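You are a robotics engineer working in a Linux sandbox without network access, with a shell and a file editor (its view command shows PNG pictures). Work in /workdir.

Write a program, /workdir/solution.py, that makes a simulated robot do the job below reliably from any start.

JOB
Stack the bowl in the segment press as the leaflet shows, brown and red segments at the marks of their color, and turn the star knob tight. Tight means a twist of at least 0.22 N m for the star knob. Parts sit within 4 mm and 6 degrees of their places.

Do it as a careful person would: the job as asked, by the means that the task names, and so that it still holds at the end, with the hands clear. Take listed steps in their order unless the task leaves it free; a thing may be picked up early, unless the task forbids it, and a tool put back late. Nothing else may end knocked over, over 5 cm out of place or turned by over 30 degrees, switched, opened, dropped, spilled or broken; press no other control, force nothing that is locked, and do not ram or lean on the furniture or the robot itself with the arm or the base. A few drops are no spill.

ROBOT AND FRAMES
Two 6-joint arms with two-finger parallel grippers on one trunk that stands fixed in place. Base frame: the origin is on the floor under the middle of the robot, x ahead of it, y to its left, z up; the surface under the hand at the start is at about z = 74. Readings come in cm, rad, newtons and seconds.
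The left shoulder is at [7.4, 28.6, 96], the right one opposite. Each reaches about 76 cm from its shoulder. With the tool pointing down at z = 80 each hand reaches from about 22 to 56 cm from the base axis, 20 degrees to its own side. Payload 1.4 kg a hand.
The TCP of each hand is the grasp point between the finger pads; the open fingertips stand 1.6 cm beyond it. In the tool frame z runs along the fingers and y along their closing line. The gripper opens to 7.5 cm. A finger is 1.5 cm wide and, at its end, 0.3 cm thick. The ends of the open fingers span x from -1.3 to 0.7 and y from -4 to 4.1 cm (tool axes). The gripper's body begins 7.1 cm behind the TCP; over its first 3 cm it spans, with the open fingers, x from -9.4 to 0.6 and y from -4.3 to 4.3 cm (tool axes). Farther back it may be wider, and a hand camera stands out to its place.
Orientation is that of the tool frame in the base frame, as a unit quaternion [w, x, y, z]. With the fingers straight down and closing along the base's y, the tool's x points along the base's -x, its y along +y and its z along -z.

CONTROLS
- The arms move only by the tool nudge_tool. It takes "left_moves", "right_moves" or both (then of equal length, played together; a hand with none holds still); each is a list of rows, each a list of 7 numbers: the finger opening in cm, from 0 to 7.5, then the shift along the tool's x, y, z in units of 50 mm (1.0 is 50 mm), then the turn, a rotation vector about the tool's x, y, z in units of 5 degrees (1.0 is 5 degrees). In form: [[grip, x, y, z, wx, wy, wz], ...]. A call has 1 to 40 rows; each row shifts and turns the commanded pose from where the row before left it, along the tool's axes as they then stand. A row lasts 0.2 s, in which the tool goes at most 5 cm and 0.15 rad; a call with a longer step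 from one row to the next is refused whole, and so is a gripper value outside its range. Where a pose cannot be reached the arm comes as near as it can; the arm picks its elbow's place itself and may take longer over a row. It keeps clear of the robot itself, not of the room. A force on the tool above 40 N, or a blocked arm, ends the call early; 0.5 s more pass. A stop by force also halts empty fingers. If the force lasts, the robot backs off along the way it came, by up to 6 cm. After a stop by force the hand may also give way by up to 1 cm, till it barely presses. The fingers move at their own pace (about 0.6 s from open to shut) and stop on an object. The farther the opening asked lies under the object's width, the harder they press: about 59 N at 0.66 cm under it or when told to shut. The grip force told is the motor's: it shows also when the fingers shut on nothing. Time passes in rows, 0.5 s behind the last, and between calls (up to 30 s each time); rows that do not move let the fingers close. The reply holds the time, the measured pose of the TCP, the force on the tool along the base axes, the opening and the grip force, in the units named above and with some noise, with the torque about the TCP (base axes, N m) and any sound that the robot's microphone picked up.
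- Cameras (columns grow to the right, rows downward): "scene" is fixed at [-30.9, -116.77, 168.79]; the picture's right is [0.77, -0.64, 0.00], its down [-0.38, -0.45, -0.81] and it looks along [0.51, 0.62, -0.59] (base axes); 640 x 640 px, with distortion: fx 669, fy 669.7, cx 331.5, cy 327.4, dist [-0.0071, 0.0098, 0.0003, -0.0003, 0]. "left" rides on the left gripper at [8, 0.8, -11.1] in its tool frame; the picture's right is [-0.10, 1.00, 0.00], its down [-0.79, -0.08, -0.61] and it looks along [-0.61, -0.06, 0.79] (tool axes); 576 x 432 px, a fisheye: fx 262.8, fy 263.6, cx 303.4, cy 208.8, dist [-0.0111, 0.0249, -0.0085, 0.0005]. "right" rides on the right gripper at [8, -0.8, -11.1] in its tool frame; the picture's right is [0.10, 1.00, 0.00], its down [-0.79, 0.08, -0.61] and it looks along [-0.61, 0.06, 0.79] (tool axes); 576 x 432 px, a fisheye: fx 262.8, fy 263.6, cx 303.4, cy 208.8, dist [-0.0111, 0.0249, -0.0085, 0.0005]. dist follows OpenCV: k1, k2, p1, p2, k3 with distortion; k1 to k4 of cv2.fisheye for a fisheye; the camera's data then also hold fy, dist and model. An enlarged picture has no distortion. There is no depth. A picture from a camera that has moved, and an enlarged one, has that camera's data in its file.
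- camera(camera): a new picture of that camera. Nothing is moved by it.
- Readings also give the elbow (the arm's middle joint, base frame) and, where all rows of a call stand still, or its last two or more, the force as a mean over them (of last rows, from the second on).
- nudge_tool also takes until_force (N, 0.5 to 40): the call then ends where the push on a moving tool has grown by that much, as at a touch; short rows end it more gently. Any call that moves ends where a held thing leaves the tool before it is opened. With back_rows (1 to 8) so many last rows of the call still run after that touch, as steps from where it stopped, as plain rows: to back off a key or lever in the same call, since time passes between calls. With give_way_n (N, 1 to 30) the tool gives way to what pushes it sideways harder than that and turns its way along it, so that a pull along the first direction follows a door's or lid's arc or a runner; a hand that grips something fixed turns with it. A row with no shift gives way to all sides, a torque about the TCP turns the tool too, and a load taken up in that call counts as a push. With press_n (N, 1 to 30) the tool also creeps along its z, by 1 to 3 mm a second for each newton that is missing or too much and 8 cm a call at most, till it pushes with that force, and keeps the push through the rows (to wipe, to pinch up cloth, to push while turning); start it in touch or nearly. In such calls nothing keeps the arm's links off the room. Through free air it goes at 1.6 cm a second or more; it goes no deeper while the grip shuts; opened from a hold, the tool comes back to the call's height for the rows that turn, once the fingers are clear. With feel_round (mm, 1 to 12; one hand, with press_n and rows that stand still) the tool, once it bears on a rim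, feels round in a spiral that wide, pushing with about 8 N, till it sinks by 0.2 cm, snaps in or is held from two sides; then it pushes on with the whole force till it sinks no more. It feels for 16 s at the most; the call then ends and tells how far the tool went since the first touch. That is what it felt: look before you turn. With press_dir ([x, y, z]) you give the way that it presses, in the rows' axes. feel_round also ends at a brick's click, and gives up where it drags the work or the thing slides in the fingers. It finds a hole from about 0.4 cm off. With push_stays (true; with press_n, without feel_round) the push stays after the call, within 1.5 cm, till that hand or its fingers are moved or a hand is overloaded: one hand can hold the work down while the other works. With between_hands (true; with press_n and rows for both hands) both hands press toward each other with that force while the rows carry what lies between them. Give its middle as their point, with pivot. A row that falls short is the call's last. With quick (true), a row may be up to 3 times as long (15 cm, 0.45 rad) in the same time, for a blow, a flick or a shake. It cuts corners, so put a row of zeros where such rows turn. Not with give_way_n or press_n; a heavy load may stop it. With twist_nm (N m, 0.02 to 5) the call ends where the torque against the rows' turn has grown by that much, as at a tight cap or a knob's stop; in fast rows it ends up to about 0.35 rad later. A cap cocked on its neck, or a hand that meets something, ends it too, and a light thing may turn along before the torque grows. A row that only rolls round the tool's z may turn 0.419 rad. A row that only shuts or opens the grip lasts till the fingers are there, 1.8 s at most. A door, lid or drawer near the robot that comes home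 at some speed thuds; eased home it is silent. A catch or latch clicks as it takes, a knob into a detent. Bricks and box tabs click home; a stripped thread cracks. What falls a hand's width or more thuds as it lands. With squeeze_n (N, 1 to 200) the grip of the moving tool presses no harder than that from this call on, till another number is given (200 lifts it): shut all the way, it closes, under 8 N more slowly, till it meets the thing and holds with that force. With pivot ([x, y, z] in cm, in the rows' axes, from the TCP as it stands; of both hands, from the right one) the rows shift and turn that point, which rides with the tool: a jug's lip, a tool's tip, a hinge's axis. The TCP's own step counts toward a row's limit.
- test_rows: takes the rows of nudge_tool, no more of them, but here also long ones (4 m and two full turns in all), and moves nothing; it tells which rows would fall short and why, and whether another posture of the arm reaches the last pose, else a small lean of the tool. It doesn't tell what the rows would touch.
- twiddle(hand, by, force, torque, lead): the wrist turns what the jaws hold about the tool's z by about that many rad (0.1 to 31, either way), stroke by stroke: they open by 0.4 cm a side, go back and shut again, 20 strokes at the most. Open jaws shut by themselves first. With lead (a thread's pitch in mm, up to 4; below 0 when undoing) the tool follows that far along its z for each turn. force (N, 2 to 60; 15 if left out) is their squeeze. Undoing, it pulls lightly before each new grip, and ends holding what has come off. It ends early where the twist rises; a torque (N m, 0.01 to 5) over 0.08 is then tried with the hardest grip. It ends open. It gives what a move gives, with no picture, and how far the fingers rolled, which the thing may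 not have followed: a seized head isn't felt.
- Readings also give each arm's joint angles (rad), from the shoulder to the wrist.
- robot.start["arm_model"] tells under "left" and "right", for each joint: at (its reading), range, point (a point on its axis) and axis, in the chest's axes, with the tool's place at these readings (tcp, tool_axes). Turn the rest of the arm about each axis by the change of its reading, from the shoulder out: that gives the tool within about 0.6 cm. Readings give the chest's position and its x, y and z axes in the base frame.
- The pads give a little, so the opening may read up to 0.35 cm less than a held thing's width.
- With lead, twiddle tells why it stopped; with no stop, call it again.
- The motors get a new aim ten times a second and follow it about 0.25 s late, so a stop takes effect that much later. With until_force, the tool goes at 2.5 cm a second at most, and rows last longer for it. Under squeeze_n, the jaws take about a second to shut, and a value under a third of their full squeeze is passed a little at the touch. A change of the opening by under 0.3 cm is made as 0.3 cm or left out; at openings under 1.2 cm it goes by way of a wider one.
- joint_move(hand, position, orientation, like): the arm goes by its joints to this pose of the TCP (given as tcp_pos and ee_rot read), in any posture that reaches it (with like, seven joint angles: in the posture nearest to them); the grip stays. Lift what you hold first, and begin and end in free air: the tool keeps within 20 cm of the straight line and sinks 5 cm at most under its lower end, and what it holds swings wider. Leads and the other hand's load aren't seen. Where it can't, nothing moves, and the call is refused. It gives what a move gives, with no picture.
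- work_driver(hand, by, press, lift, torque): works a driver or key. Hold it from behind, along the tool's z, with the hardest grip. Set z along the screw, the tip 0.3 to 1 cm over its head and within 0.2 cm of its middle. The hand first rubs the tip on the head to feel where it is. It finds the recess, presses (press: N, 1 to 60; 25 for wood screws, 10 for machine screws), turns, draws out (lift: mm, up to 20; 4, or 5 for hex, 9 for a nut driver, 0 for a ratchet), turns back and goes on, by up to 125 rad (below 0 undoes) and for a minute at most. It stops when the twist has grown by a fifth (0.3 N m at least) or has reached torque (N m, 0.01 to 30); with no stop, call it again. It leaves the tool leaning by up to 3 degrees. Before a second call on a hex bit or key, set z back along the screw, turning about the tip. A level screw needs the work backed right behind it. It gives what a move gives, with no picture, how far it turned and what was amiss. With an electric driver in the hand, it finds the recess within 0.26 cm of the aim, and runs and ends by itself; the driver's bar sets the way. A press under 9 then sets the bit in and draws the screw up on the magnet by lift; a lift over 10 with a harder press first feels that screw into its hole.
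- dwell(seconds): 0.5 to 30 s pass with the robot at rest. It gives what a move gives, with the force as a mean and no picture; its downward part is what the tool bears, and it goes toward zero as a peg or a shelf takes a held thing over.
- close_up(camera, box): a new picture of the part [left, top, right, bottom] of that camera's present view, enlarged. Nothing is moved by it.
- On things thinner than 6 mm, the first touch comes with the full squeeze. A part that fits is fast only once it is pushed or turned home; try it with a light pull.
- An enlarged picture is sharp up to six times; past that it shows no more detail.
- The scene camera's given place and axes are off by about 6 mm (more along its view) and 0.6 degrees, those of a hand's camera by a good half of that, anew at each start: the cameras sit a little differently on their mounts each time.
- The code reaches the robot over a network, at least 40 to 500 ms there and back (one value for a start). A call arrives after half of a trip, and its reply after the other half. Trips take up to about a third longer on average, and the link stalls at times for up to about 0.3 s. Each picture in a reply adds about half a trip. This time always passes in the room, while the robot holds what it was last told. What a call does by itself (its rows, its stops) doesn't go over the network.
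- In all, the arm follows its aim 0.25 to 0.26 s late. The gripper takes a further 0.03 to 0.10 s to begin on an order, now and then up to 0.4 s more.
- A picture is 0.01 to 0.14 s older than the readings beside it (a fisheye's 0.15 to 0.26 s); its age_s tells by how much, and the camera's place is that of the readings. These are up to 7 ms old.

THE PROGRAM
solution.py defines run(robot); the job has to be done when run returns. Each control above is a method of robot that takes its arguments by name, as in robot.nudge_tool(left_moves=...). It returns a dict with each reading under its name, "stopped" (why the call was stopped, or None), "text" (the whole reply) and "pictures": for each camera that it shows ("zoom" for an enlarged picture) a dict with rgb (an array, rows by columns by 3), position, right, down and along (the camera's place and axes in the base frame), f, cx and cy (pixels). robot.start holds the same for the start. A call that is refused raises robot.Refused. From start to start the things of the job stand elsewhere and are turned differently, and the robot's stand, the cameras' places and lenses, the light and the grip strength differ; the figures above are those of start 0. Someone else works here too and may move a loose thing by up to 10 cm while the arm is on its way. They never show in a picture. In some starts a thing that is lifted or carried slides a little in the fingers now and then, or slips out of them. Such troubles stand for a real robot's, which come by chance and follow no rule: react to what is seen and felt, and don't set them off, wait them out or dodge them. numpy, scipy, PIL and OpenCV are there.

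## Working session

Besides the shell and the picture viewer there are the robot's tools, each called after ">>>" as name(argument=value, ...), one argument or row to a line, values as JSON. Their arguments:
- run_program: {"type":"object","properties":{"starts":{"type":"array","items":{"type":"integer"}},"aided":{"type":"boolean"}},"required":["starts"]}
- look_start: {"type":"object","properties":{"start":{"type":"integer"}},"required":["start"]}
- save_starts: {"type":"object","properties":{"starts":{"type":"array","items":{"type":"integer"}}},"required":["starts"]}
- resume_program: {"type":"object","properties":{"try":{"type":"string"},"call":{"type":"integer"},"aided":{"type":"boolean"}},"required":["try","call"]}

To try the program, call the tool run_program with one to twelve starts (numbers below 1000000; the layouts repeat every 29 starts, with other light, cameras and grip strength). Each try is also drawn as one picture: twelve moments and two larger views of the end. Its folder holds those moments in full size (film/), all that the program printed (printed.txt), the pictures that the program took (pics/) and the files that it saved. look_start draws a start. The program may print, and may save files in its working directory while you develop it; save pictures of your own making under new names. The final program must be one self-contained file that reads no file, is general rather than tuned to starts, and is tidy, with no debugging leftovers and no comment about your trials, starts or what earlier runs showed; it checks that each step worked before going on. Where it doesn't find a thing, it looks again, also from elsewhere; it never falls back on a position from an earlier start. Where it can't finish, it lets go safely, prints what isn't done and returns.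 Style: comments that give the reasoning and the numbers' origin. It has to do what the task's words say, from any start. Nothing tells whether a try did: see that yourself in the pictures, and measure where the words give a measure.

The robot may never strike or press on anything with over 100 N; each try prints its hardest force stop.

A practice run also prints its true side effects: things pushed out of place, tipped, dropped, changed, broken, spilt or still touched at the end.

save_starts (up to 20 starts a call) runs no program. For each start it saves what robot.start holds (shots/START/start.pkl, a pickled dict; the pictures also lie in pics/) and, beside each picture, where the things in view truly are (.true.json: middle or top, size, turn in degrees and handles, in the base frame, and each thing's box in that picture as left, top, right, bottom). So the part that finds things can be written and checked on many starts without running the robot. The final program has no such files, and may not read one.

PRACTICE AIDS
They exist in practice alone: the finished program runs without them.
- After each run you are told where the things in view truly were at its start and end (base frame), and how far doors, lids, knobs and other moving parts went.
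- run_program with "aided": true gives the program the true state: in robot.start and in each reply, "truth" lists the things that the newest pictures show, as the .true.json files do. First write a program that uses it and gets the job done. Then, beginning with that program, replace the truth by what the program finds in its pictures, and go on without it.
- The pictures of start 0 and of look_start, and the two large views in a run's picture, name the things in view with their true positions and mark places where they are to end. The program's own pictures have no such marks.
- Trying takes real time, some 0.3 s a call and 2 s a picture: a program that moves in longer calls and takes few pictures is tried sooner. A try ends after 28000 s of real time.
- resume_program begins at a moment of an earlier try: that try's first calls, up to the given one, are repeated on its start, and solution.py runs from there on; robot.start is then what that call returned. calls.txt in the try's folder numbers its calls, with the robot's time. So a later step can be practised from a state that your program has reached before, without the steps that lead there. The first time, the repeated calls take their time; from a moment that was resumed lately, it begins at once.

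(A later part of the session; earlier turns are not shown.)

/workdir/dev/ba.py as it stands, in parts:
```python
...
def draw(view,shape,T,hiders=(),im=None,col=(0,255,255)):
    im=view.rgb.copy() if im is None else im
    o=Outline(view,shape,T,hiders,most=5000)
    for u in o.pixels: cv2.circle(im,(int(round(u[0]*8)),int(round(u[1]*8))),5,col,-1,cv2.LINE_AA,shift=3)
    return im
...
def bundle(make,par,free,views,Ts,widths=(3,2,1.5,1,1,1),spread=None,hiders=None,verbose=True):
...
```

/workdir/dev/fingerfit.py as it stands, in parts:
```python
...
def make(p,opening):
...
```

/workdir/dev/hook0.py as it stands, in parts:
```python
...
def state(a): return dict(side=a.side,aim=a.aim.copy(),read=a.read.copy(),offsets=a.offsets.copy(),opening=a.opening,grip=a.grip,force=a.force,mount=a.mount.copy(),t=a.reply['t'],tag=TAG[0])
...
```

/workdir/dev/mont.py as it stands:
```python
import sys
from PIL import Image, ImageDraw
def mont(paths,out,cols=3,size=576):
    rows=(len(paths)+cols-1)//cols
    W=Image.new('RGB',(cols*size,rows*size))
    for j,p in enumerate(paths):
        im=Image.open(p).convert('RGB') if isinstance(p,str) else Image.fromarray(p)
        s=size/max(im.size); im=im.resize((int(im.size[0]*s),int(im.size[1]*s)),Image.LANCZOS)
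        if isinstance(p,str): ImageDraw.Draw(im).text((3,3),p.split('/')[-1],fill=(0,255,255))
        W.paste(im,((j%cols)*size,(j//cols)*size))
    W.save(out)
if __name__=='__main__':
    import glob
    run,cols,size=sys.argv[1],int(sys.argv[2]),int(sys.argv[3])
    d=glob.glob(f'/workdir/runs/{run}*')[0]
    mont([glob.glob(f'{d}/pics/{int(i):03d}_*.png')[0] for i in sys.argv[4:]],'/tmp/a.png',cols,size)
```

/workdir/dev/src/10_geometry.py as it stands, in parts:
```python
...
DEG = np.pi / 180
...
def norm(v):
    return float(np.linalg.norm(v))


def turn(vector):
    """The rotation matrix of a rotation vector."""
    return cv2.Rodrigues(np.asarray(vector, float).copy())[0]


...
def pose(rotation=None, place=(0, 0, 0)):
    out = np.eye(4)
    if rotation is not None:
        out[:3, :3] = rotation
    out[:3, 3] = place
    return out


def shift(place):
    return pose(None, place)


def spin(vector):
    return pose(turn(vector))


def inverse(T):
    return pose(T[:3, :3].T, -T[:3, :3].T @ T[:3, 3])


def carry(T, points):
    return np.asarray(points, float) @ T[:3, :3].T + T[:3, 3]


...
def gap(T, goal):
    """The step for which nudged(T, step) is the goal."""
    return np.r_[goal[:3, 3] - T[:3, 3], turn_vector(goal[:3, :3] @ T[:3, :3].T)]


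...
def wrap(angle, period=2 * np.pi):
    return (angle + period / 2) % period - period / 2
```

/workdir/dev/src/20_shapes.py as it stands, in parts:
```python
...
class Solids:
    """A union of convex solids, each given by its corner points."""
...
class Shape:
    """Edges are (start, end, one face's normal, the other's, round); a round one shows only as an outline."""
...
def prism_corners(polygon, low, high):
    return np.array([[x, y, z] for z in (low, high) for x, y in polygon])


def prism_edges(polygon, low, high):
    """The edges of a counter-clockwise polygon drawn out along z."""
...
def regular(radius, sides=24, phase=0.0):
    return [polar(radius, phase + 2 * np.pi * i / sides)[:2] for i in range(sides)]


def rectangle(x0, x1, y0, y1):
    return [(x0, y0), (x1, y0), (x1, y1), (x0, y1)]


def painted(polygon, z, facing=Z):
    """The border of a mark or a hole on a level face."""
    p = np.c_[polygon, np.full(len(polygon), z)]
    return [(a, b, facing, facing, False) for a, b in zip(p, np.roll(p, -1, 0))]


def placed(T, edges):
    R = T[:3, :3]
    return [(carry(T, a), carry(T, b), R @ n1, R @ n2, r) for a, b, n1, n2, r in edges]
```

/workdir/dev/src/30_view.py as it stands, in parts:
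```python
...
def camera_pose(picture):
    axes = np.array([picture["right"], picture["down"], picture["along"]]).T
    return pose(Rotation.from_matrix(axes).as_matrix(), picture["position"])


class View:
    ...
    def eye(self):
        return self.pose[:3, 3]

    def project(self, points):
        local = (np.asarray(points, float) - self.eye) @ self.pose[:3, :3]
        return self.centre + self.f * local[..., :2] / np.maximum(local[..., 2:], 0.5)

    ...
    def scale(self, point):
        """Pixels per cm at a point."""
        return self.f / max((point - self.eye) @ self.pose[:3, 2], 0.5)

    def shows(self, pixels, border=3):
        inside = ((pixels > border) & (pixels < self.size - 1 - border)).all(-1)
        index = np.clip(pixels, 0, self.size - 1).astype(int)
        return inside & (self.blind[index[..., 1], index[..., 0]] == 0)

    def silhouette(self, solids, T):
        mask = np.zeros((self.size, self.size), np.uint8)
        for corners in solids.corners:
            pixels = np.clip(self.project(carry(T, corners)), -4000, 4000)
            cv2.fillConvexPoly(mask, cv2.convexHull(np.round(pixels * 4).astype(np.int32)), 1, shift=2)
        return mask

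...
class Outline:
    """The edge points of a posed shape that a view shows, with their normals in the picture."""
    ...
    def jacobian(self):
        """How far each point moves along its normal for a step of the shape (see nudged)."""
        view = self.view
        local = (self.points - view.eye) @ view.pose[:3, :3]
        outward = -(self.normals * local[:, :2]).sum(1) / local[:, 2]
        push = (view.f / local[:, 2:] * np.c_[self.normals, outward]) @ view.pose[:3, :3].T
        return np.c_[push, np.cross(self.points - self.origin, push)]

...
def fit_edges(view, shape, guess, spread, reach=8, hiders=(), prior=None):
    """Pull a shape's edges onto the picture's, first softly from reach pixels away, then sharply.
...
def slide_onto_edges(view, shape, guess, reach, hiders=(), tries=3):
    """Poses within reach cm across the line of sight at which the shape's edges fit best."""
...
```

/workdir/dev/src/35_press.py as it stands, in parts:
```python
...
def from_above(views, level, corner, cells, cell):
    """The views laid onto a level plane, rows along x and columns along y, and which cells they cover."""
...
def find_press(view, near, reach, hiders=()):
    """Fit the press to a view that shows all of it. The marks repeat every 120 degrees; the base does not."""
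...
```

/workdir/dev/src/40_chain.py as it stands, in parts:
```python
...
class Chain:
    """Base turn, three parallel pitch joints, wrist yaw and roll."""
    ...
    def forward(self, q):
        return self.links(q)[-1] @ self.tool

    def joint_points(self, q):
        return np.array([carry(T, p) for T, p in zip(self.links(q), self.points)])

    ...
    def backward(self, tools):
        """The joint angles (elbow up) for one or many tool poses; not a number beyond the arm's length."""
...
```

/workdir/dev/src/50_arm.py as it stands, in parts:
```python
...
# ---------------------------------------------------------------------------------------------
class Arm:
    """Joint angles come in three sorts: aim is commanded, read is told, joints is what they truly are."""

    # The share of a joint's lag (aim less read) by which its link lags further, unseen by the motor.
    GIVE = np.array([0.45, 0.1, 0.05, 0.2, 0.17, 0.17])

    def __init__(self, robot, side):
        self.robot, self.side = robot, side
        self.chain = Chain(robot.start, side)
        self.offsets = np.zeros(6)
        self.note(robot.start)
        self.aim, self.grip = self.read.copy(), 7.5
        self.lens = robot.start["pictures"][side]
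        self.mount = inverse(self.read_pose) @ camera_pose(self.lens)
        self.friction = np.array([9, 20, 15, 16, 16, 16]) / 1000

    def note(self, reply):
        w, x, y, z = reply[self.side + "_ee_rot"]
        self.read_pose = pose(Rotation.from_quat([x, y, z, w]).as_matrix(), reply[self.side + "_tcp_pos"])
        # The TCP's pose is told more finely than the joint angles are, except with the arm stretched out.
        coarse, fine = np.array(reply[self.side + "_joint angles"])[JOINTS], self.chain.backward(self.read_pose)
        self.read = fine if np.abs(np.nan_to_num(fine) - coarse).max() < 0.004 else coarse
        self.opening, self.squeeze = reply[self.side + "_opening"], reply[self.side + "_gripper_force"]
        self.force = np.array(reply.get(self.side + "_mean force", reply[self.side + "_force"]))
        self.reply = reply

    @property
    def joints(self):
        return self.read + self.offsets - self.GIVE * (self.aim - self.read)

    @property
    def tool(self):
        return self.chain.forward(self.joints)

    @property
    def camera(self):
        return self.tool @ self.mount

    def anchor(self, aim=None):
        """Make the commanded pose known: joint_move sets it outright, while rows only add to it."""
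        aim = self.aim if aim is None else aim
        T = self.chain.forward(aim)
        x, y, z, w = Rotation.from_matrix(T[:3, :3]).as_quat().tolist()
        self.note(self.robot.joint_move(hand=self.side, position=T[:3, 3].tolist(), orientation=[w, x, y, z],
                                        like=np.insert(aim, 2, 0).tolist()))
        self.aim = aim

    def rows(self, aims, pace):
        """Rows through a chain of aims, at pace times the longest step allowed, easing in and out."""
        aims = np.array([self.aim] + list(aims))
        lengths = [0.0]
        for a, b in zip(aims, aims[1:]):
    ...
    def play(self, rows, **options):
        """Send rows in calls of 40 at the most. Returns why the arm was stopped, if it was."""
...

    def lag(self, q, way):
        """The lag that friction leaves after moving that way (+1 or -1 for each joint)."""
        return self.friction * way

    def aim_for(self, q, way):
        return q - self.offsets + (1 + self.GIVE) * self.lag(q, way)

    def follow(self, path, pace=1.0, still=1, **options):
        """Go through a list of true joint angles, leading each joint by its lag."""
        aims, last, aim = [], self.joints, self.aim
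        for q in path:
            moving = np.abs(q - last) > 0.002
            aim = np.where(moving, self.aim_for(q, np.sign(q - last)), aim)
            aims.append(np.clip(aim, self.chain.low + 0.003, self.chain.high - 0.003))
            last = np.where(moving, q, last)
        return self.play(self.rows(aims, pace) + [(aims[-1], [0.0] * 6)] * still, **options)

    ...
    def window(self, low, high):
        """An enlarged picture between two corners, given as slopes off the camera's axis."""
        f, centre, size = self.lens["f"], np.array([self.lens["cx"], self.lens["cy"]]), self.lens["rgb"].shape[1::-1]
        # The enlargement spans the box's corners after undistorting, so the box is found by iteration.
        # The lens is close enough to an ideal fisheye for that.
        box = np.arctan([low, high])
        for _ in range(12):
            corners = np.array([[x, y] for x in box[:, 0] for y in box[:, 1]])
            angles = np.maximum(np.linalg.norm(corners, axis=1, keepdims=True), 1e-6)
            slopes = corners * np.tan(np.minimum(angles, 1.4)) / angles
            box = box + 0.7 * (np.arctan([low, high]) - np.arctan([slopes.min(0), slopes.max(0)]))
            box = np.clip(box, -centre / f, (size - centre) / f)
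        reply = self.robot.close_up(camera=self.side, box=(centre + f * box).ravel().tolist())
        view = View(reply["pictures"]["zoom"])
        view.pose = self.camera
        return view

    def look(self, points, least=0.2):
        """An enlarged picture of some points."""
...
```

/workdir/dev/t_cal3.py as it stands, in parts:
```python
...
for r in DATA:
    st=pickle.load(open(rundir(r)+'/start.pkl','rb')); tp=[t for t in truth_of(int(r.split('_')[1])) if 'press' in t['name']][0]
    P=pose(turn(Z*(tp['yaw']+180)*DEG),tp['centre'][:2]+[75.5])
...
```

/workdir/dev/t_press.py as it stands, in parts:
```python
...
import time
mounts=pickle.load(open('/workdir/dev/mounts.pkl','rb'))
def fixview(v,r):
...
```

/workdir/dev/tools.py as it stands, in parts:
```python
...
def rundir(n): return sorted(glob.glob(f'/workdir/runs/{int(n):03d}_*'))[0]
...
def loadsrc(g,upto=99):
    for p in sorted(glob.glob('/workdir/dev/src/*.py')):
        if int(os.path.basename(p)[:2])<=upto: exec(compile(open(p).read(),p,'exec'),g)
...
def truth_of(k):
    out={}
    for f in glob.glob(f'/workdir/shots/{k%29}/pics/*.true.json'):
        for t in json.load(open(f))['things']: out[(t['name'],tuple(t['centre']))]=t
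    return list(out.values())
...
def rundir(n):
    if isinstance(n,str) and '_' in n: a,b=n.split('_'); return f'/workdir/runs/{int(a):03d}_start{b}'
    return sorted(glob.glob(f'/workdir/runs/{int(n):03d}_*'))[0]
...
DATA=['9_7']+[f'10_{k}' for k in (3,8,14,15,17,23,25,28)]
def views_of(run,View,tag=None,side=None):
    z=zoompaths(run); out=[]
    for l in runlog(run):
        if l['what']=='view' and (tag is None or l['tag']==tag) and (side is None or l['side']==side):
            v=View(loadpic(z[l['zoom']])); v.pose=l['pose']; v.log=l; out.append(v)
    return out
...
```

View /tmp/a.png

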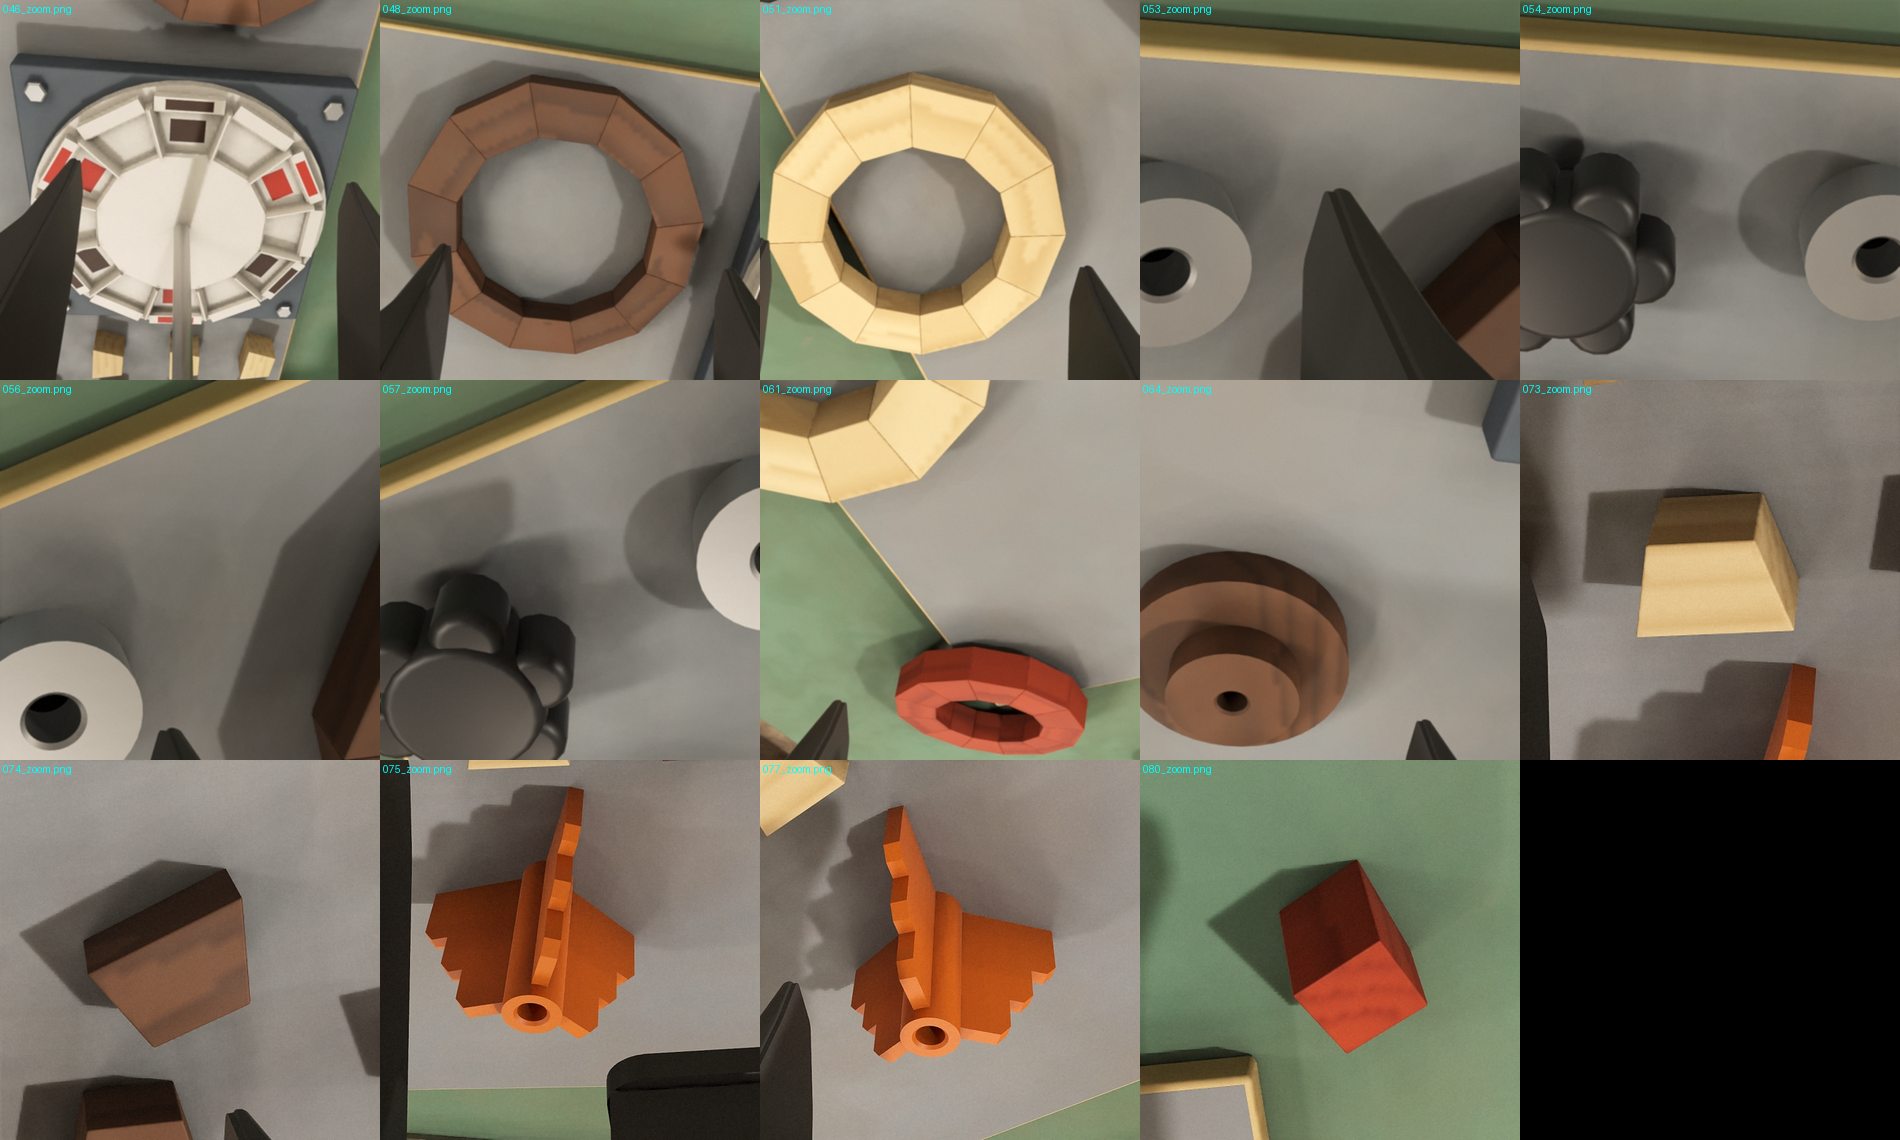

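```bash
cd /workdir; cat > dev/src/45_hand.py <<'E'
# ---------------------------------------------------------------------------------------------
# The gripper in its tool frame, from the data sheet and from pictures of it.
# ---------------------------------------------------------------------------------------------
TIP = 1.6
FINGER_FRONT = 0.62
# Sections of a finger: z, x of its back edge, and its inner and outer face's distance from the pad.
FINGER = [(TIP, -0.47, 0.0, 0.28), (0.2, -1.74, 0.01, 0.52), (-1.15, -2.97, 0.09, 0.75), (-4.05, -5.6, 0.1, 1.96),
          (-5.5, -9.4, 0.1, 2.45), (-7.1, -9.4, 0.1, 2.45)]


def finger_solids(opening):
    return [np.array([[x, side * (opening / 2 + y), z] for z, back, inner, outer in pair
                      for x in (back, FINGER_FRONT) for y in (inner, outer)])
            for side in (-1, 1) for pair in (FINGER[0:3:2], FINGER[2:4], FINGER[3:6:2], FINGER[4:6])]


def finger_outline(opening):
    """The lines along which the hand's camera sees the fingers against the background."""
    line = [(-4.83, 0.22, -3.2), (-1.74, 0.01, 0.2), (-0.47, 0.01, TIP), (0.61, 0.01, TIP), (0.61, 0.278, TIP),
            (0.63, 0.754, -1.15), (0.63, 1.96, -4.05)]
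    lines = [(np.array(line) + Y * opening / 2) * [1, side, 1] for side in (-1, 1)]
    edges = [(a, b, X, X, False) for points in lines for a, b in zip(points, points[1:])]
    return Shape(edges, [prism_corners(rectangle(-9, 0, -4, 4), -10, -8)], spacing=0.1)


@functools.lru_cache(maxsize=None)
def hand_solids(tenths, side):
    """Fingers at an opening in mm, their slides, the body, the wrist motors, and the camera on its stalk."""
    camera = np.array([8, 0.8 if side == "left" else -0.8, -11.1])
    cube = prism_corners(rectangle(-1.4, 1.4, -1.4, 1.4), -1.2, 2.2) @ turn(Y * 142 * DEG).T + camera
    stalk = [end + d for end in ([-2, 0, -13.0], camera + [0.6, 0, -0.8])
             for d in prism_corners(rectangle(0, 0.1, -0.7, 0.7), -0.7, 0.7)]
    return Solids(finger_solids(tenths / 10) + [
        prism_corners(rectangle(-9.6, 0.7, -4.4, 4.4), -9.6, -5.5), cube, stalk,
        prism_corners(regular(3.3, 8), -21, -9.6) - 4.4 * X, prism_corners(rectangle(-9.6, -7, -2, 2), -13, -9.6)])


def hand(opening, side):
    return hand_solids(int(round(10 * np.clip(opening, 0, 7.5))), side)
E
sed -i '1i import functools\n' dev/src/10_geometry.py
python3 - <<'E'
p='/workdir/dev/src/50_arm.py'; s=open(p).read()
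a=s.index('class Arm:'); b=s.index('    def note(self')
s=s[:a]+'''class Arm:
    """Joint angles come in three sorts: aim is commanded, read is told, joints is what they truly are.

    errors, which the Gauge finds, holds six joint offsets, a shift of the whole arm, and for each joint the
    share of its lag (aim less read) by which its link lags further, unseen by the motor.
    """

    def __init__(self, robot, side):
        self.robot, self.side = robot, side
        self.chain = Chain(robot.start, side)
        self.errors = np.zeros(15)
        self.note(robot.start)
        self.aim, self.grip = self.read.copy(), 7.5
        self.lens = robot.start["pictures"][side]
        self.mount = inverse(self.read_pose) @ camera_pose(self.lens)
        self.foot = self.chain.points[0]

'''+s[b:]
a=s.index('    @property\n    def joints'); b=s.index('    @property\n    def camera')
s=s[:a]+'''    @property
    def joints(self):
        return self.read + self.errors[:6] - self.errors[9:] * (self.aim - self.read)

    def tool_at(self, q):
        return shift(self.errors[6:9]) @ self.chain.forward(q)

    def joints_for(self, tools):
        return self.chain.backward(shift(-self.errors[6:9]) @ tools)

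    def leeway(self, q):
        return self.chain.leeway(q - self.errors[:6])

    @property
    def tool(self):
        return self.tool_at(self.joints)

'''+s[b:]
a=s.index('    def lag(self'); b=s.index('    def follow(self')
s=s[:a]+'''    def lag(self, q, way):
        """The lag that friction leaves after moving that way; the shoulder's grows with the arm's reach."""
        points = self.chain.joint_points(q)
        friction = np.array([7.5, max(0.8 * norm((points[5] - points[1])[:2]) - 4, 6), 18, 19, 16, 14])
        return (friction * way + [0, -4, -2.5, 0, 0, 0]) / 1000

    def aim_for(self, q, way):
        return q - self.errors[:6] + (1 + self.errors[9:]) * self.lag(q, way)

'''+s[b:]
s=s.replace('''        view.pose = self.camera
        return view
''','''        view.pose = self.camera
        view.blind = cv2.dilate(view.silhouette(hand(self.opening, self.side), self.tool, 11), np.ones((7, 7)))
        return view
''')
s=s.rstrip('\n')+'''

    def find_mount(self):
        """Find how the camera sits on the hand from the outline of the fingers, which must be empty."""
        view = self.window([-0.55, -0.55], [0.55, 0.55])
        view.pose, view.blind = self.mount, np.zeros_like(view.blind)
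        shape, spread = finger_outline(self.opening), [0.5, 0.3, 0.5, 0.005, 0.005, 0.005]
        fit = max((fit_edges(view, shape, T, spread, 20, prior=np.eye(4))
                   for T in slide_onto_edges(view, shape, np.eye(4), 0.7)), key=lambda fit: fit.match)
        if fit.match > 0.7:
            self.mount = inverse(fit.pose) @ self.mount
        return fit.match > 0.7


class Gauge:
    """A Kalman filter over the errors of both arms and the press's x, y and yaw, fed with views of the press."""

    def __init__(self, arms):
        # Offsets that add up to the stated 2 to 6 degrees; the first joint has by far the most play.
        mean = [0, 0, -0.015, -0.015, 0, 0, -0.6, 0, 0.3, 0.33, 0.04, 0.03, 0.08, 0.08, 0.1]
        spread = [0.015, 0.01, 0.015, 0.04, 0.035, 0.045, 1.2, 0.4, 0.3, 0.1, 0.03, 0.03, 0.06, 0.06, 0.06]
        self.arms, self.state = arms, np.r_[mean, mean, 0, 0, 0]
        self.covariance = np.diag(np.square(np.r_[spread, spread, 1, 1, 1]))
        for number, arm in enumerate(arms):
            arm.errors = self.state[15 * number:15 * number + 15]

    @property
    def press(self):
        return pose(turn(Z * self.state[32]), [self.state[30], self.state[31], BOARD])

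    def forget_press(self, T):
        self.state[30:] = T[0, 3], T[1, 3], yaw_of(T)
        self.covariance[30:], self.covariance[:, 30:] = 0, 0
        self.covariance[30:, 30:] = np.diag([25, 25, 0.1])

    def update(self, arm, view, fit):
        """Take in a fit of the press to a view that the arm has just taken; both move to the new camera pose."""
        seen, first = inverse(view.pose) @ fit.pose, 15 * self.arms.index(arm)
        for may_have_moved in (False, True):
            T = arm.camera @ seen
            lever = np.eye(6)
            lever[:3, 3:] = np.cross(T[:3, 3] - arm.tool[:3, 3], np.eye(3))
            J = lever @ arm.chain.jacobian(arm.joints)
            H = np.zeros((6, 33))
            H[:, first:first + 15] = np.c_[J, np.eye(6)[:, :3], -J * (arm.aim - arm.read)]
            H[[0, 1, 5], [30, 31, 32]] = -1
            # What this model of an arm leaves unexplained is about 0.8 mm and 0.2 degrees at the tool.
            noise = lever @ np.diag([0.08 ** 2] * 3 + [0.0035 ** 2] * 3) @ lever.T
            noise += np.linalg.inv(fit.information + 1e-3 * np.eye(6))
            miss, weight = gap(T, self.press), np.linalg.inv(H @ self.covariance @ H.T + noise)
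            if may_have_moved or miss @ weight @ miss < 60:
                break
            self.forget_press(T)
        if miss @ weight @ miss < 100:
            gain = self.covariance @ H.T @ weight
            self.state += gain @ miss
            self.covariance -= gain @ H @ self.covariance
        view.pose, fit.pose = arm.camera, arm.camera @ seen
'''
open(p,'w').write(s)
p='/workdir/dev/src/10_geometry.py'; s=open(p).read()
s=s.rstrip('\n')+'''


def yaw_of(T):
    return np.arctan2(T[1, 0], T[0, 0])
'''
open(p,'w').write(s)
p='/workdir/dev/src/30_view.py'; s=open(p).read()
s=s.replace('''    def silhouette(self, solids, T):
        mask = np.zeros((self.size, self.size), np.uint8)
        for corners in solids.corners:
''','''    def silhouette(self, solids, T, first=None):
        """A mask of the solids, or of the first so many of them."""
        mask = np.zeros((self.size, self.size), np.uint8)
        for corners in solids.corners[:first]:
''')
open(p,'w').write(s)
p='/workdir/dev/src/50_arm.py'; s=open(p).read()
s=s.replace("self.tool, 11)","self.tool, 9)"); open(p,'w').write(s)
E
cat > dev/replay.py <<'E'
"""calibrated views from exp1 logs"""
from tools import *
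loadsrc(globals())
from ba import draw
class Fake: pass
def replay(r,verbose=False):
    rob=Fake(); rob.start=pickle.load(open(rundir(r)+'/start.pkl','rb')); arms=[Arm(rob,s) for s in('left','right')]; A={a.side:a for a in arms}; g=Gauge(arms)
    def put(v):
        a=A[v.log['side']]; a.aim,a.read,a.opening=v.log['aim'],v.log['read'],v.log['opening']; v.pose=a.camera
        v.blind=cv2.dilate(v.silhouette(hand(a.opening,a.side),a.tool,9),np.ones((7,7))); return a
    mounts=pickle.load(open('/workdir/dev/mounts.pkl','rb'))
    for side in A:
        v=views_of(r,View,'fingers',side)[1]; a=put(v); a.window=lambda *x:v; ok=a.find_mount()
        if verbose: print(ok,(gap(a.mount,mounts[r,side])*[10,10,10,1000,1000,1000]).round(1),'at tcp',(carry(a.mount@inverse(mounts[r,side]),[0,0,1.])*10).round(1))
    tp=[t for t in truth_of(int(r.split('_')[1])) if 'press' in t['name']][0]; first=True
    for v in views_of(r,View,'calib'):
        a=put(v); f=find_press(v,tp['centre'],8)
        if first: g.forget_press(f.pose); first=False
        e=gap(f.pose,g.press); g.update(a,v,f)
        if verbose: print('   %.2f/%.1f'%(norm(e[:3]),norm(e[3:])/DEG),end='')
    if verbose: print('\n',r,g.press[:2,3]-tp['centre'][:2],wrap(yaw_of(g.press)-(tp['yaw']+180)*DEG)/DEG)
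    V=views_of(r,View,'survey')
    for v in V: v.arm=put(v)
    return g,V
if __name__=='__main__':
    ims=[]; out={}
    for r in DATA:
        g,V=replay(r,True); out[r]=(g.press,[(v.pose,np.packbits(v.blind)) for v in V],g.state)
        y0=-85 if g.press[1,3]<0 else -35
        p,seen=from_above([V[i] for i in(2,3,8,9,0,1,6,7,4,5,10,11)],BOARD,(10,y0),(300,520),.25); ims.append(p[::-1,::-1].astype(np.uint8))
    pickle.dump(out,open('/workdir/dev/calibrated.pkl','wb'))
    Image.fromarray(np.vstack([np.hstack(ims[i:i+3]) for i in(0,3,6)])).save('/tmp/a.png')
E
cd dev; time python3 replay.py
```

```text
True [-0.2 -0.2  0.3 -0.9  0.4 -0.7] at tcp [0.2 0.  9.6]
True [-0.4  0.1  0.5  1.   1.3 -0. ] at tcp [ 0.3 -0.   9.4]
   0.16/0.8   0.11/0.2   0.44/1.0   0.13/0.4   0.19/0.3   0.12/0.2   3.29/2.7   0.29/0.2   0.19/0.2   0.23/0.2   0.22/0.3   0.14/0.1
 9_7 [ 0.239 -0.119] -0.40238211103039506
True [ 0.3 -0.1 -0.2 -0.1 -0.9 -0.8] at tcp [-0.2 -0.  10.3]
True [ 0.2  0.1 -0.7  0.2  1.6  1. ] at tcp [-0.4  0.  10.6]
   1.89/3.4   0.44/0.8   0.10/0.1   0.26/0.3   0.11/0.1   0.36/0.5   1.94/2.7   0.17/0.3   0.14/0.4   0.24/0.6   0.15/0.3   0.20/0.3
 10_3 [-0.271 -0.141] -0.17866103793507318
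True [ 0.1 -0.1  0.1 -0.6 -1.3 -0.8] at tcp [ 0.1 -0.  10. ]
True [ 0.2  0.3 -0.   0.6 -1.7  2.4] at tcp [-0.  -0.  10.2]
   1.21/3.1   0.58/0.7   0.22/0.2   0.43/0.4   0.31/0.3   0.38/0.3   1.76/2.1   0.15/0.3   0.05/0.4   0.10/0.2   0.31/0.3   0.07/0.5
 10_8 [ 1.112 -0.385] -0.8004933101326214
True [ 0.1  0.1  0.3 -0.1 -2.3  0.7] at tcp [ 0.1 -0.   9.9]
True [-0.2  0.  -0.  -0.1  1.8  0.5] at tcp [ 0.  -0.   9.9]
   1.82/3.3   0.85/1.0   0.23/0.6   0.46/0.7   0.21/0.5   0.88/0.7   2.25/3.9   0.40/0.2   0.18/0.3   0.15/0.3   0.18/0.7   0.11/0.3
 10_14 [-0.511  0.259] 0.28879606508295746
True [-0.3 -0.3  0.1 -0.8  1.9 -2.4] at tcp [0.1 0.  9.7]
True [-0.1  0.1  0.3  1.4 -0.9 -0.5] at tcp [0.2 0.  9.7]
   0.65/1.9   0.14/0.3   0.87/2.2   0.06/0.2   0.16/0.2   0.10/0.3   2.42/3.7   0.33/0.4   0.38/0.5   0.38/0.2   0.26/0.3   0.11/0.1
 10_15 [-0.015  0.158] -0.0024890527860066767
True [-0.  -0.1  0.7 -0.1 -3.1 -0.9] at tcp [0.4 0.  9.6]
True [-0.5 -0.2  0.4 -0.8  1.3 -1.2] at tcp [ 0.3 -0.   9.5]
   0.58/2.2   0.57/0.4   0.32/0.2   0.35/0.5   0.10/0.3   0.16/0.1   0.45/3.8   0.13/0.4   0.07/0.4   0.33/0.3   0.30/0.5   0.13/0.3
 10_17 [ 0.735 -0.053] -0.025434067217445233
True [ 0.   0.  -0.2 -0.3  0.3  0.5] at tcp [-0.1 -0.  10.2]
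True [ 0.2  0.4 -0.1  1.4 -1.1  2.9] at tcp [-0.1 -0.  10.2]
   0.55/0.6   0.43/0.2   0.40/0.2   0.34/0.2   0.13/0.2   0.30/0.2   1.66/3.6   0.45/0.6   0.29/0.6   0.26/0.2   0.32/0.5   0.27/0.5
 10_23 [ 0.968 -0.04 ] 0.16227618404107388
True [ 0.1 -0.   0.1 -0.6 -0.9  0.3] at tcp [ 0.1 -0.  10. ]
True [ 0.1 -0.2  0.1 -0.7 -1.1 -1.9] at tcp [ 0.1  0.  10. ]
   2.53/4.2   0.08/0.6   0.25/0.4   0.40/0.4   0.44/0.3   0.19/0.1   1.71/2.5   0.80/1.4   0.30/0.5   0.27/0.4   0.05/0.2   0.14/0.4
 10_25 [ 0.149 -0.033] 0.8833367081332041
True [ 0.3 -0.1 -0.  -0.4 -2.3 -1.1] at tcp [-0.   0.  10.2]
True [-0.   0.2  0.1  1.4 -0.5  0.6] at tcp [0.1 0.  9.9]
   1.01/1.7   0.73/0.7   0.51/0.3   0.28/0.3   0.20/0.3   0.31/0.4   3.06/4.4   0.30/0.1   0.26/0.6   0.08/0.1   0.28/0.7   0.13/0.5
 10_28 [-0.374 -0.609] -0.45472029429388444
real	0m33.322s
user	0m32.542s
sys	0m0.545s
```

View /tmp/a.png

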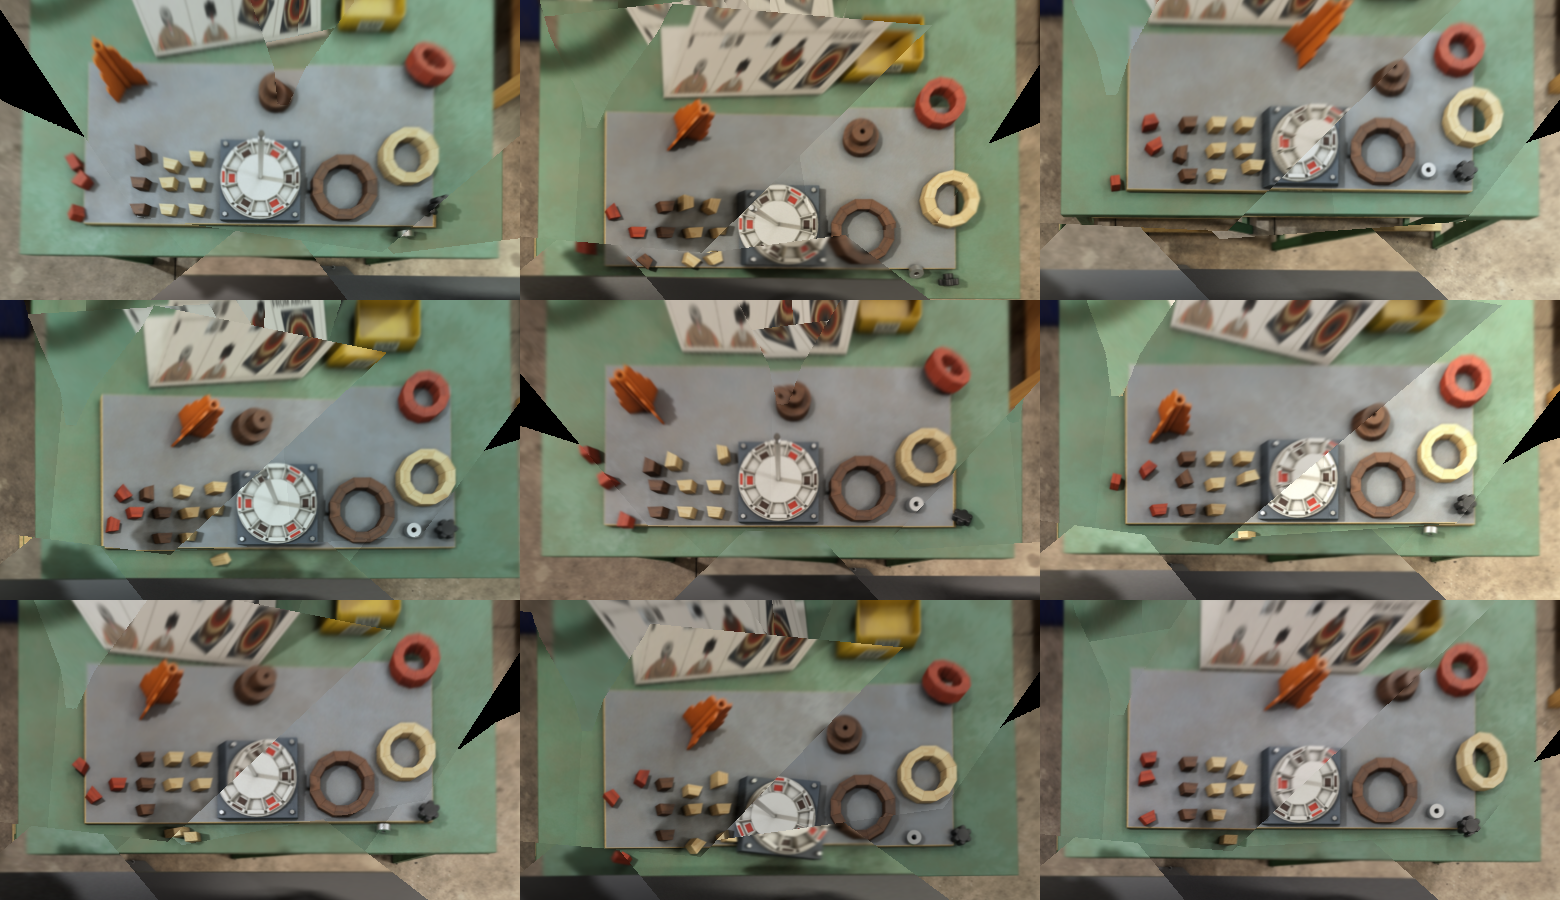

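```bash
cd /workdir
cat > dev/partfit.py <<'E'
from ba import *
loadsrc(globals())
CAL=pickle.load(open('/workdir/dev/calibrated.pkl','rb'))
def tiles(r):
    V=views_of(r,View,'survey')
    for v,(T,b) in zip(V,CAL[r][1]): v.pose=T; v.blind=np.unpackbits(b).reshape(576,576)
    return V
def tocal(r):
    tp=[t for t in truth_of(int(r.split('_')[1])) if 'press' in t['name']][0]
    return CAL[r][0]@inverse(pose(turn(Z*(tp['yaw']+180)*DEG),tp['centre'][:2]+[75.5]))
def seg(p):
    poly=[(-p['d'],-p['a']),(p['d'],-p['b']),(p['d'],p['b']),(-p['d'],p['a'])]
    return Shape(prism_edges(poly,-p['h'],p['h']),[prism_corners(poly,-p['h'],p['h'])],.15)
def ring(p):
    c=np.cos(15*DEG); o=regular(p['A']/c,12,15*DEG); i=regular(p['a']/c,12,15*DEG)
    return Shape(prism_edges(o,-p['h'],p['h'])+prism_edges(i[::-1],-p['h'],p['h']),[prism_corners([o[k-1],o[k],i[k],i[k-1]],-p['h'],p['h']) for k in range(12)])
def cyl(r,a,b,n=24): return prism_edges(regular(r,n),a,b)
def disc(p):
    return Shape(cyl(p['R'],0,p['h'],36)+cyl(p['r'],p['h']+.01,p['H'])+painted(regular(p['o'],12),p['H']),[prism_corners(regular(p['R'],36),0,p['h']),prism_corners(regular(p['r']),p['h'],p['H'])])
def washer(p):
    return Shape(cyl(p['R'],-p['h'],p['h'])+painted(regular(p['o'],12),p['h'])+painted(regular(p['o'],12),-p['h'],-Z),[prism_corners(regular(p['R']),-p['h'],p['h'])],.1)
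def spider(p):
    prof=[(.9,0)]; S=[]; E=[]; low=0
    for k in range(4):
        r,z=p[f'r{k}'],p[f'z{k}']; pts=[(r,low),(r,z-p['cz']),(r-p['cr'],z)]; prof+=pts
        S.append([(0,low)]+pts+[(0,z)]); low=z
    prof.append((.9,low)); up=spin(X*90*DEG); solids=[prism_corners(regular(p['hub'],12),0,p['top'])]
    for k in range(3):
        T=spin(Z*k*120*DEG)@up; e=prism_edges(prof,-p['t'],p['t'])
        E+=placed(T,[x for x in e if max(x[0][0],x[1][0])>1]); solids+=[carry(T,prism_corners(s,-p['t'],p['t'])) for s in S]
    E+=[e for e in cyl(p['hub'],0,p['top'],16) if e[4] or e[0][2]>1]+painted(regular(p['o'],12),p['top'])
    return Shape(E,solids)
def collect(name,make,par,T_of,minscale=9,runs=DATA,reach=1.0):
    sh=make(par); Vs=[];Ts=[]
    for r in runs:
        V=tiles(r); C=tocal(r)
        for T0 in T_of(r):
            T0=C@T0
            for v in V:
                if v.scale(T0[:3,3])<minscale or (T0[:3,3]-v.eye)@v.pose[:3,2]<5 or not v.shows(v.project(carry(T0,sh.corners))).all(): continue
                f=max((fit_edges(v,sh,T,[.5,.5,.1,.01,.01,.1],6) for T in slide_onto_edges(v,sh,T0,reach,tries=2)),key=lambda f:f.match)
                if f.match>.45: Vs.append(v); Ts.append(f.pose)
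    print(name,len(Vs)); return Vs,Ts
def listed(word,off=(0,0,0),dyaw=0):
    return lambda r:[pose(turn(Z*(t['yaw']+dyaw)*DEG),t['centre'])@shift(off) for t in truth_of(int(r.split('_')[1])) if word in t['name'] and t['tilt']==0]
def crop(v,sh,T,pad=1.25):
    im=draw(v,sh,T); u=v.project(carry(T,sh.corners)); c=(u.min(0)+u.max(0))/2; h=np.ptp(u,axis=0).max()/2*pad
    s=300/(2*h); M=np.array([[s,0,150-s*c[0]],[0,s,150-s*c[1]]]); im=cv2.warpAffine(v.rgb,M,(300,300),flags=cv2.INTER_CUBIC)
    for p in Outline(v,sh,T,most=3000).pixels: q=M@np.r_[p,1]; cv2.circle(im,(int(q[0]*8),int(q[1]*8)),4,(0,255,255),-1,cv2.LINE_AA,shift=3)
    return im
E
cat > dev/t_parts.py <<'E'
from partfit import *
ims=[]
def go(name,make,par,T_of,free=None,**k):
    Vs,Ts=collect(name,make,par,T_of,**k); Vs,Ts=Vs[:24],Ts[:24]
    par,Ts=bundle(make,par,free or list(par),Vs,Ts,spread=[1,1,.08,.008,.008,.1]); print(' z',np.mean([T[2,3] for T in Ts]))
    o=np.argsort([-v.scale(T[:3,3]) for v,T in zip(Vs,Ts)])[:4]; ims.extend(crop(Vs[i],make(par),Ts[i]) for i in o)
go('seg',seg,dict(d=1.2,a=1.207,b=1.85,h=1.1),listed('maple seg',dyaw=-90),minscale=14,runs=DATA[:4])
go('walnut',ring,dict(A=7.4,a=5.0,h=.95),listed('walnut ring'))
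go('maple',ring,dict(A=6.3,a=3.9,h=.95),listed('maple ring'))
mont(ims,'/tmp/a.png',6,300)
E
cd dev; time python3 t_parts.py
```

```text
seg 12
d=1.208(0.004) a=1.841(0.013) b=1.196(0.012) h=1.080(0.014)
match 0.9036926
 z 76.40371153992119
walnut 8
A=7.635(0.008) a=5.230(0.006) h=0.925(0.008)
match 0.8887006
 z 76.46090755850082
maple 14
A=6.510(0.006) a=4.099(0.005) h=0.932(0.006)
match 0.8688584
 z 76.56464691488381
real	0m14.327s
user	0m16.102s
sys	0m0.280s
```

View /tmp/a.png

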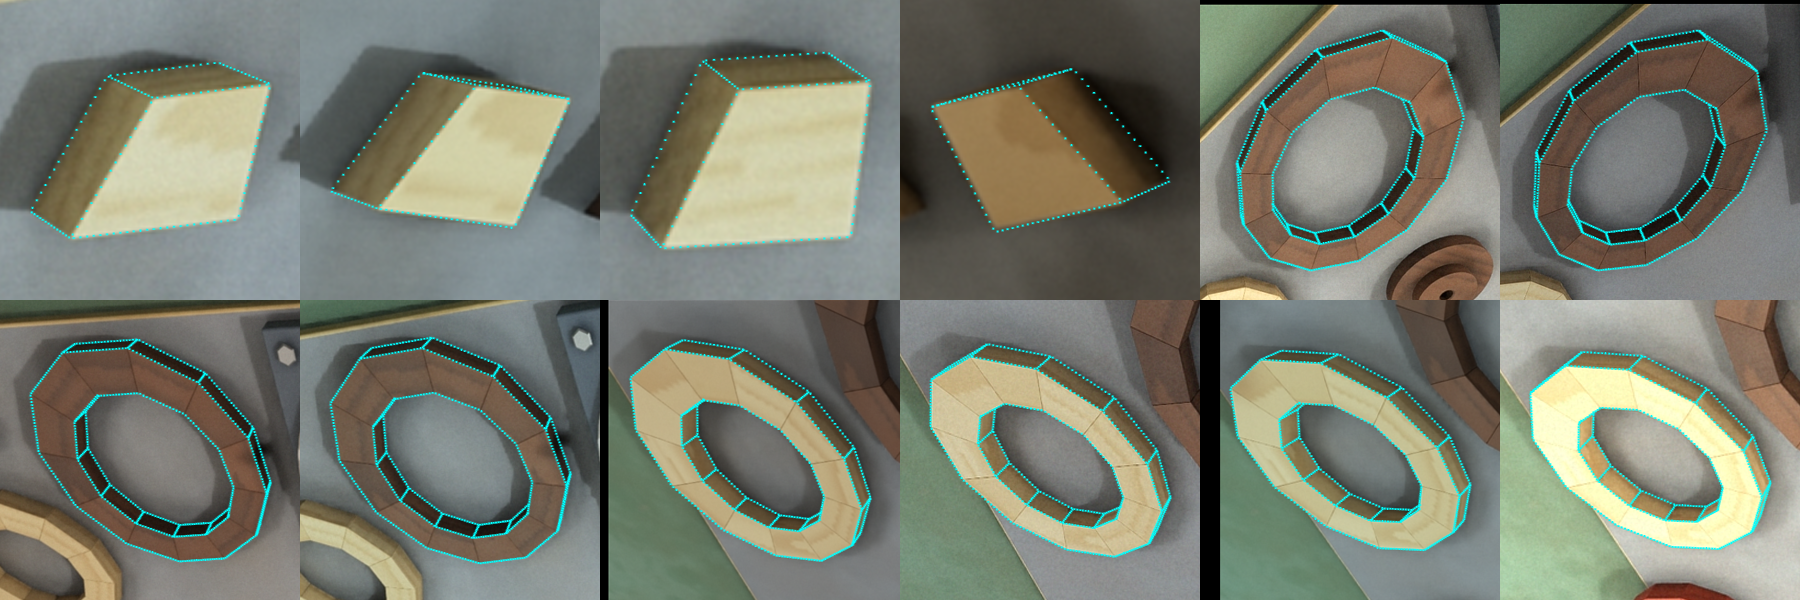

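```bash
cd /workdir/dev; cat >> partfit.py <<'E'
def knob(p):
    E=[];S=[prism_corners(regular(p['core'],12),p['z0'],p['top']),prism_corners(regular(p['hub'],12),0,p['z0'])]
    for k in range(6):
        T=spin(Z*k*60*DEG)@shift(X*p['at']); poly=regular(p['lobe'],16,np.pi/16)
        E+=placed(T,[e[:4]+(True,) for e in prism_edges(poly,p['z0'],p['z1']) if e[0][0]+e[1][0]>-.7*p['lobe']]); S.append(carry(T,prism_corners(poly,p['z0'],p['z1'])))
    E+=[e for e in cyl(p['hub'],0,p['z0'],16) if e[1][2]<.1 or e[4]]
    return Shape(E,S,.1)
def at(d,z,yaws=(0,)): return lambda r:[inverse(tocal(r))@pose(turn(Z*y*DEG),[*d[r],z]) for y in yaws] if r in d else []
E
cat > t_parts.py <<'E'
from partfit import *
ims=[]
def go(name,make,par,T_of,free=None,tilt=.008,**k):
    Vs,Ts=collect(name,make,par,T_of,**k); Vs,Ts=Vs[:24],Ts[:24]
    par,Ts=bundle(make,par,free or list(par),Vs,Ts,spread=[1,1,.08,tilt,tilt,.3]); print(' z',np.mean([T[2,3] for T in Ts]))
    o=np.argsort([-v.scale(T[:3,3]) for v,T in zip(Vs,Ts)])[:3]; ims.extend(crop(Vs[i],make(par),Ts[i]) for i in o)
    return par
go('disc',disc,dict(R=4.,r=2.2,h=1.2,H=2.4,o=.6),at({'9_7':(61,25.7),'10_3':(50,-40.8),'10_8':(64,-43),'10_14':(52.5,-18.3),'10_17':(53.5,-38.3),'10_23':(62.5,-19),'10_25':(51,-36.5)},75.5),reach=2,minscale=7)
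go('washer',washer,dict(R=1.7,h=.6,o=.6),at({'10_8':(41.5,-51.5),'10_14':(27,-57.5),'10_15':(33,-5),'10_25':(25.5,-52.5),'10_28':(31.5,-53.5)},76.1),reach=1.5)
go('knob',knob,dict(core=1.5,hub=1.,z0=.5,z1=2.,top=2.2,at=1.65,lobe=.75),at({'10_8':(41.5,-60.5),'10_14':(27.3,-65.5),'10_17':(33,-60.5),'10_25':(26,-62.3),'10_28':(28,-61)},75.5,(0,20,40)),free=['z0','z1','at','lobe'],reach=1.5)
go('red',ring,dict(A=5.2,a=2.8,h=.95),at({'10_3':(58.5,-60),'10_14':(60,-60.5),'10_17':(63.5,-61),'10_8':(71,-59.5)},76.45,(0,15)),reach=2,minscale=7)
sp=dict(r0=5.1,r1=4.8,r2=3.9,r3=2.7,z0=1.8,z1=3.4,z2=5.2,z3=6.8,cz=.5,cr=.5,t=.3,hub=.95,top=7.1,o=.6)
for dy in (0,180):
    try: go('spider',spider,sp,listed('spider',(0,0,-3.55),dy),reach=2.5,minscale=7)
    except Exception as e: print(e)
mont(ims,'/tmp/a.png',6,300)
E
time python3 t_parts.py
```

```text
disc 13
R=4.142(0.007) r=2.364(0.008) h=1.517(0.017) H=2.923(0.019) o=0.552(0.022)
match 0.8986123
 z 75.794385777845
washer 9
R=1.714(0.006) h=0.749(0.016) o=0.571(0.011)
match 0.85497475
 z 76.33558978920327
knob 13
z0=1.361(0.043) z1=2.714(0.040) at=1.686(0.011) lobe=0.693(0.008)
match 0.8251632
 z 75.45545387170648
red 14
A=5.453(0.008) a=3.123(0.009) h=0.916(0.007)
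match 0.8395362
 z 76.21665951895743
spider 24
operands could not be broadcast together with shapes (1160,3) (1162,3) 
spider 0
operands could not be broadcast together with shapes (1160,3) (1162,3) 
real	0m40.902s
user	0m41.819s
sys	0m0.582s
```

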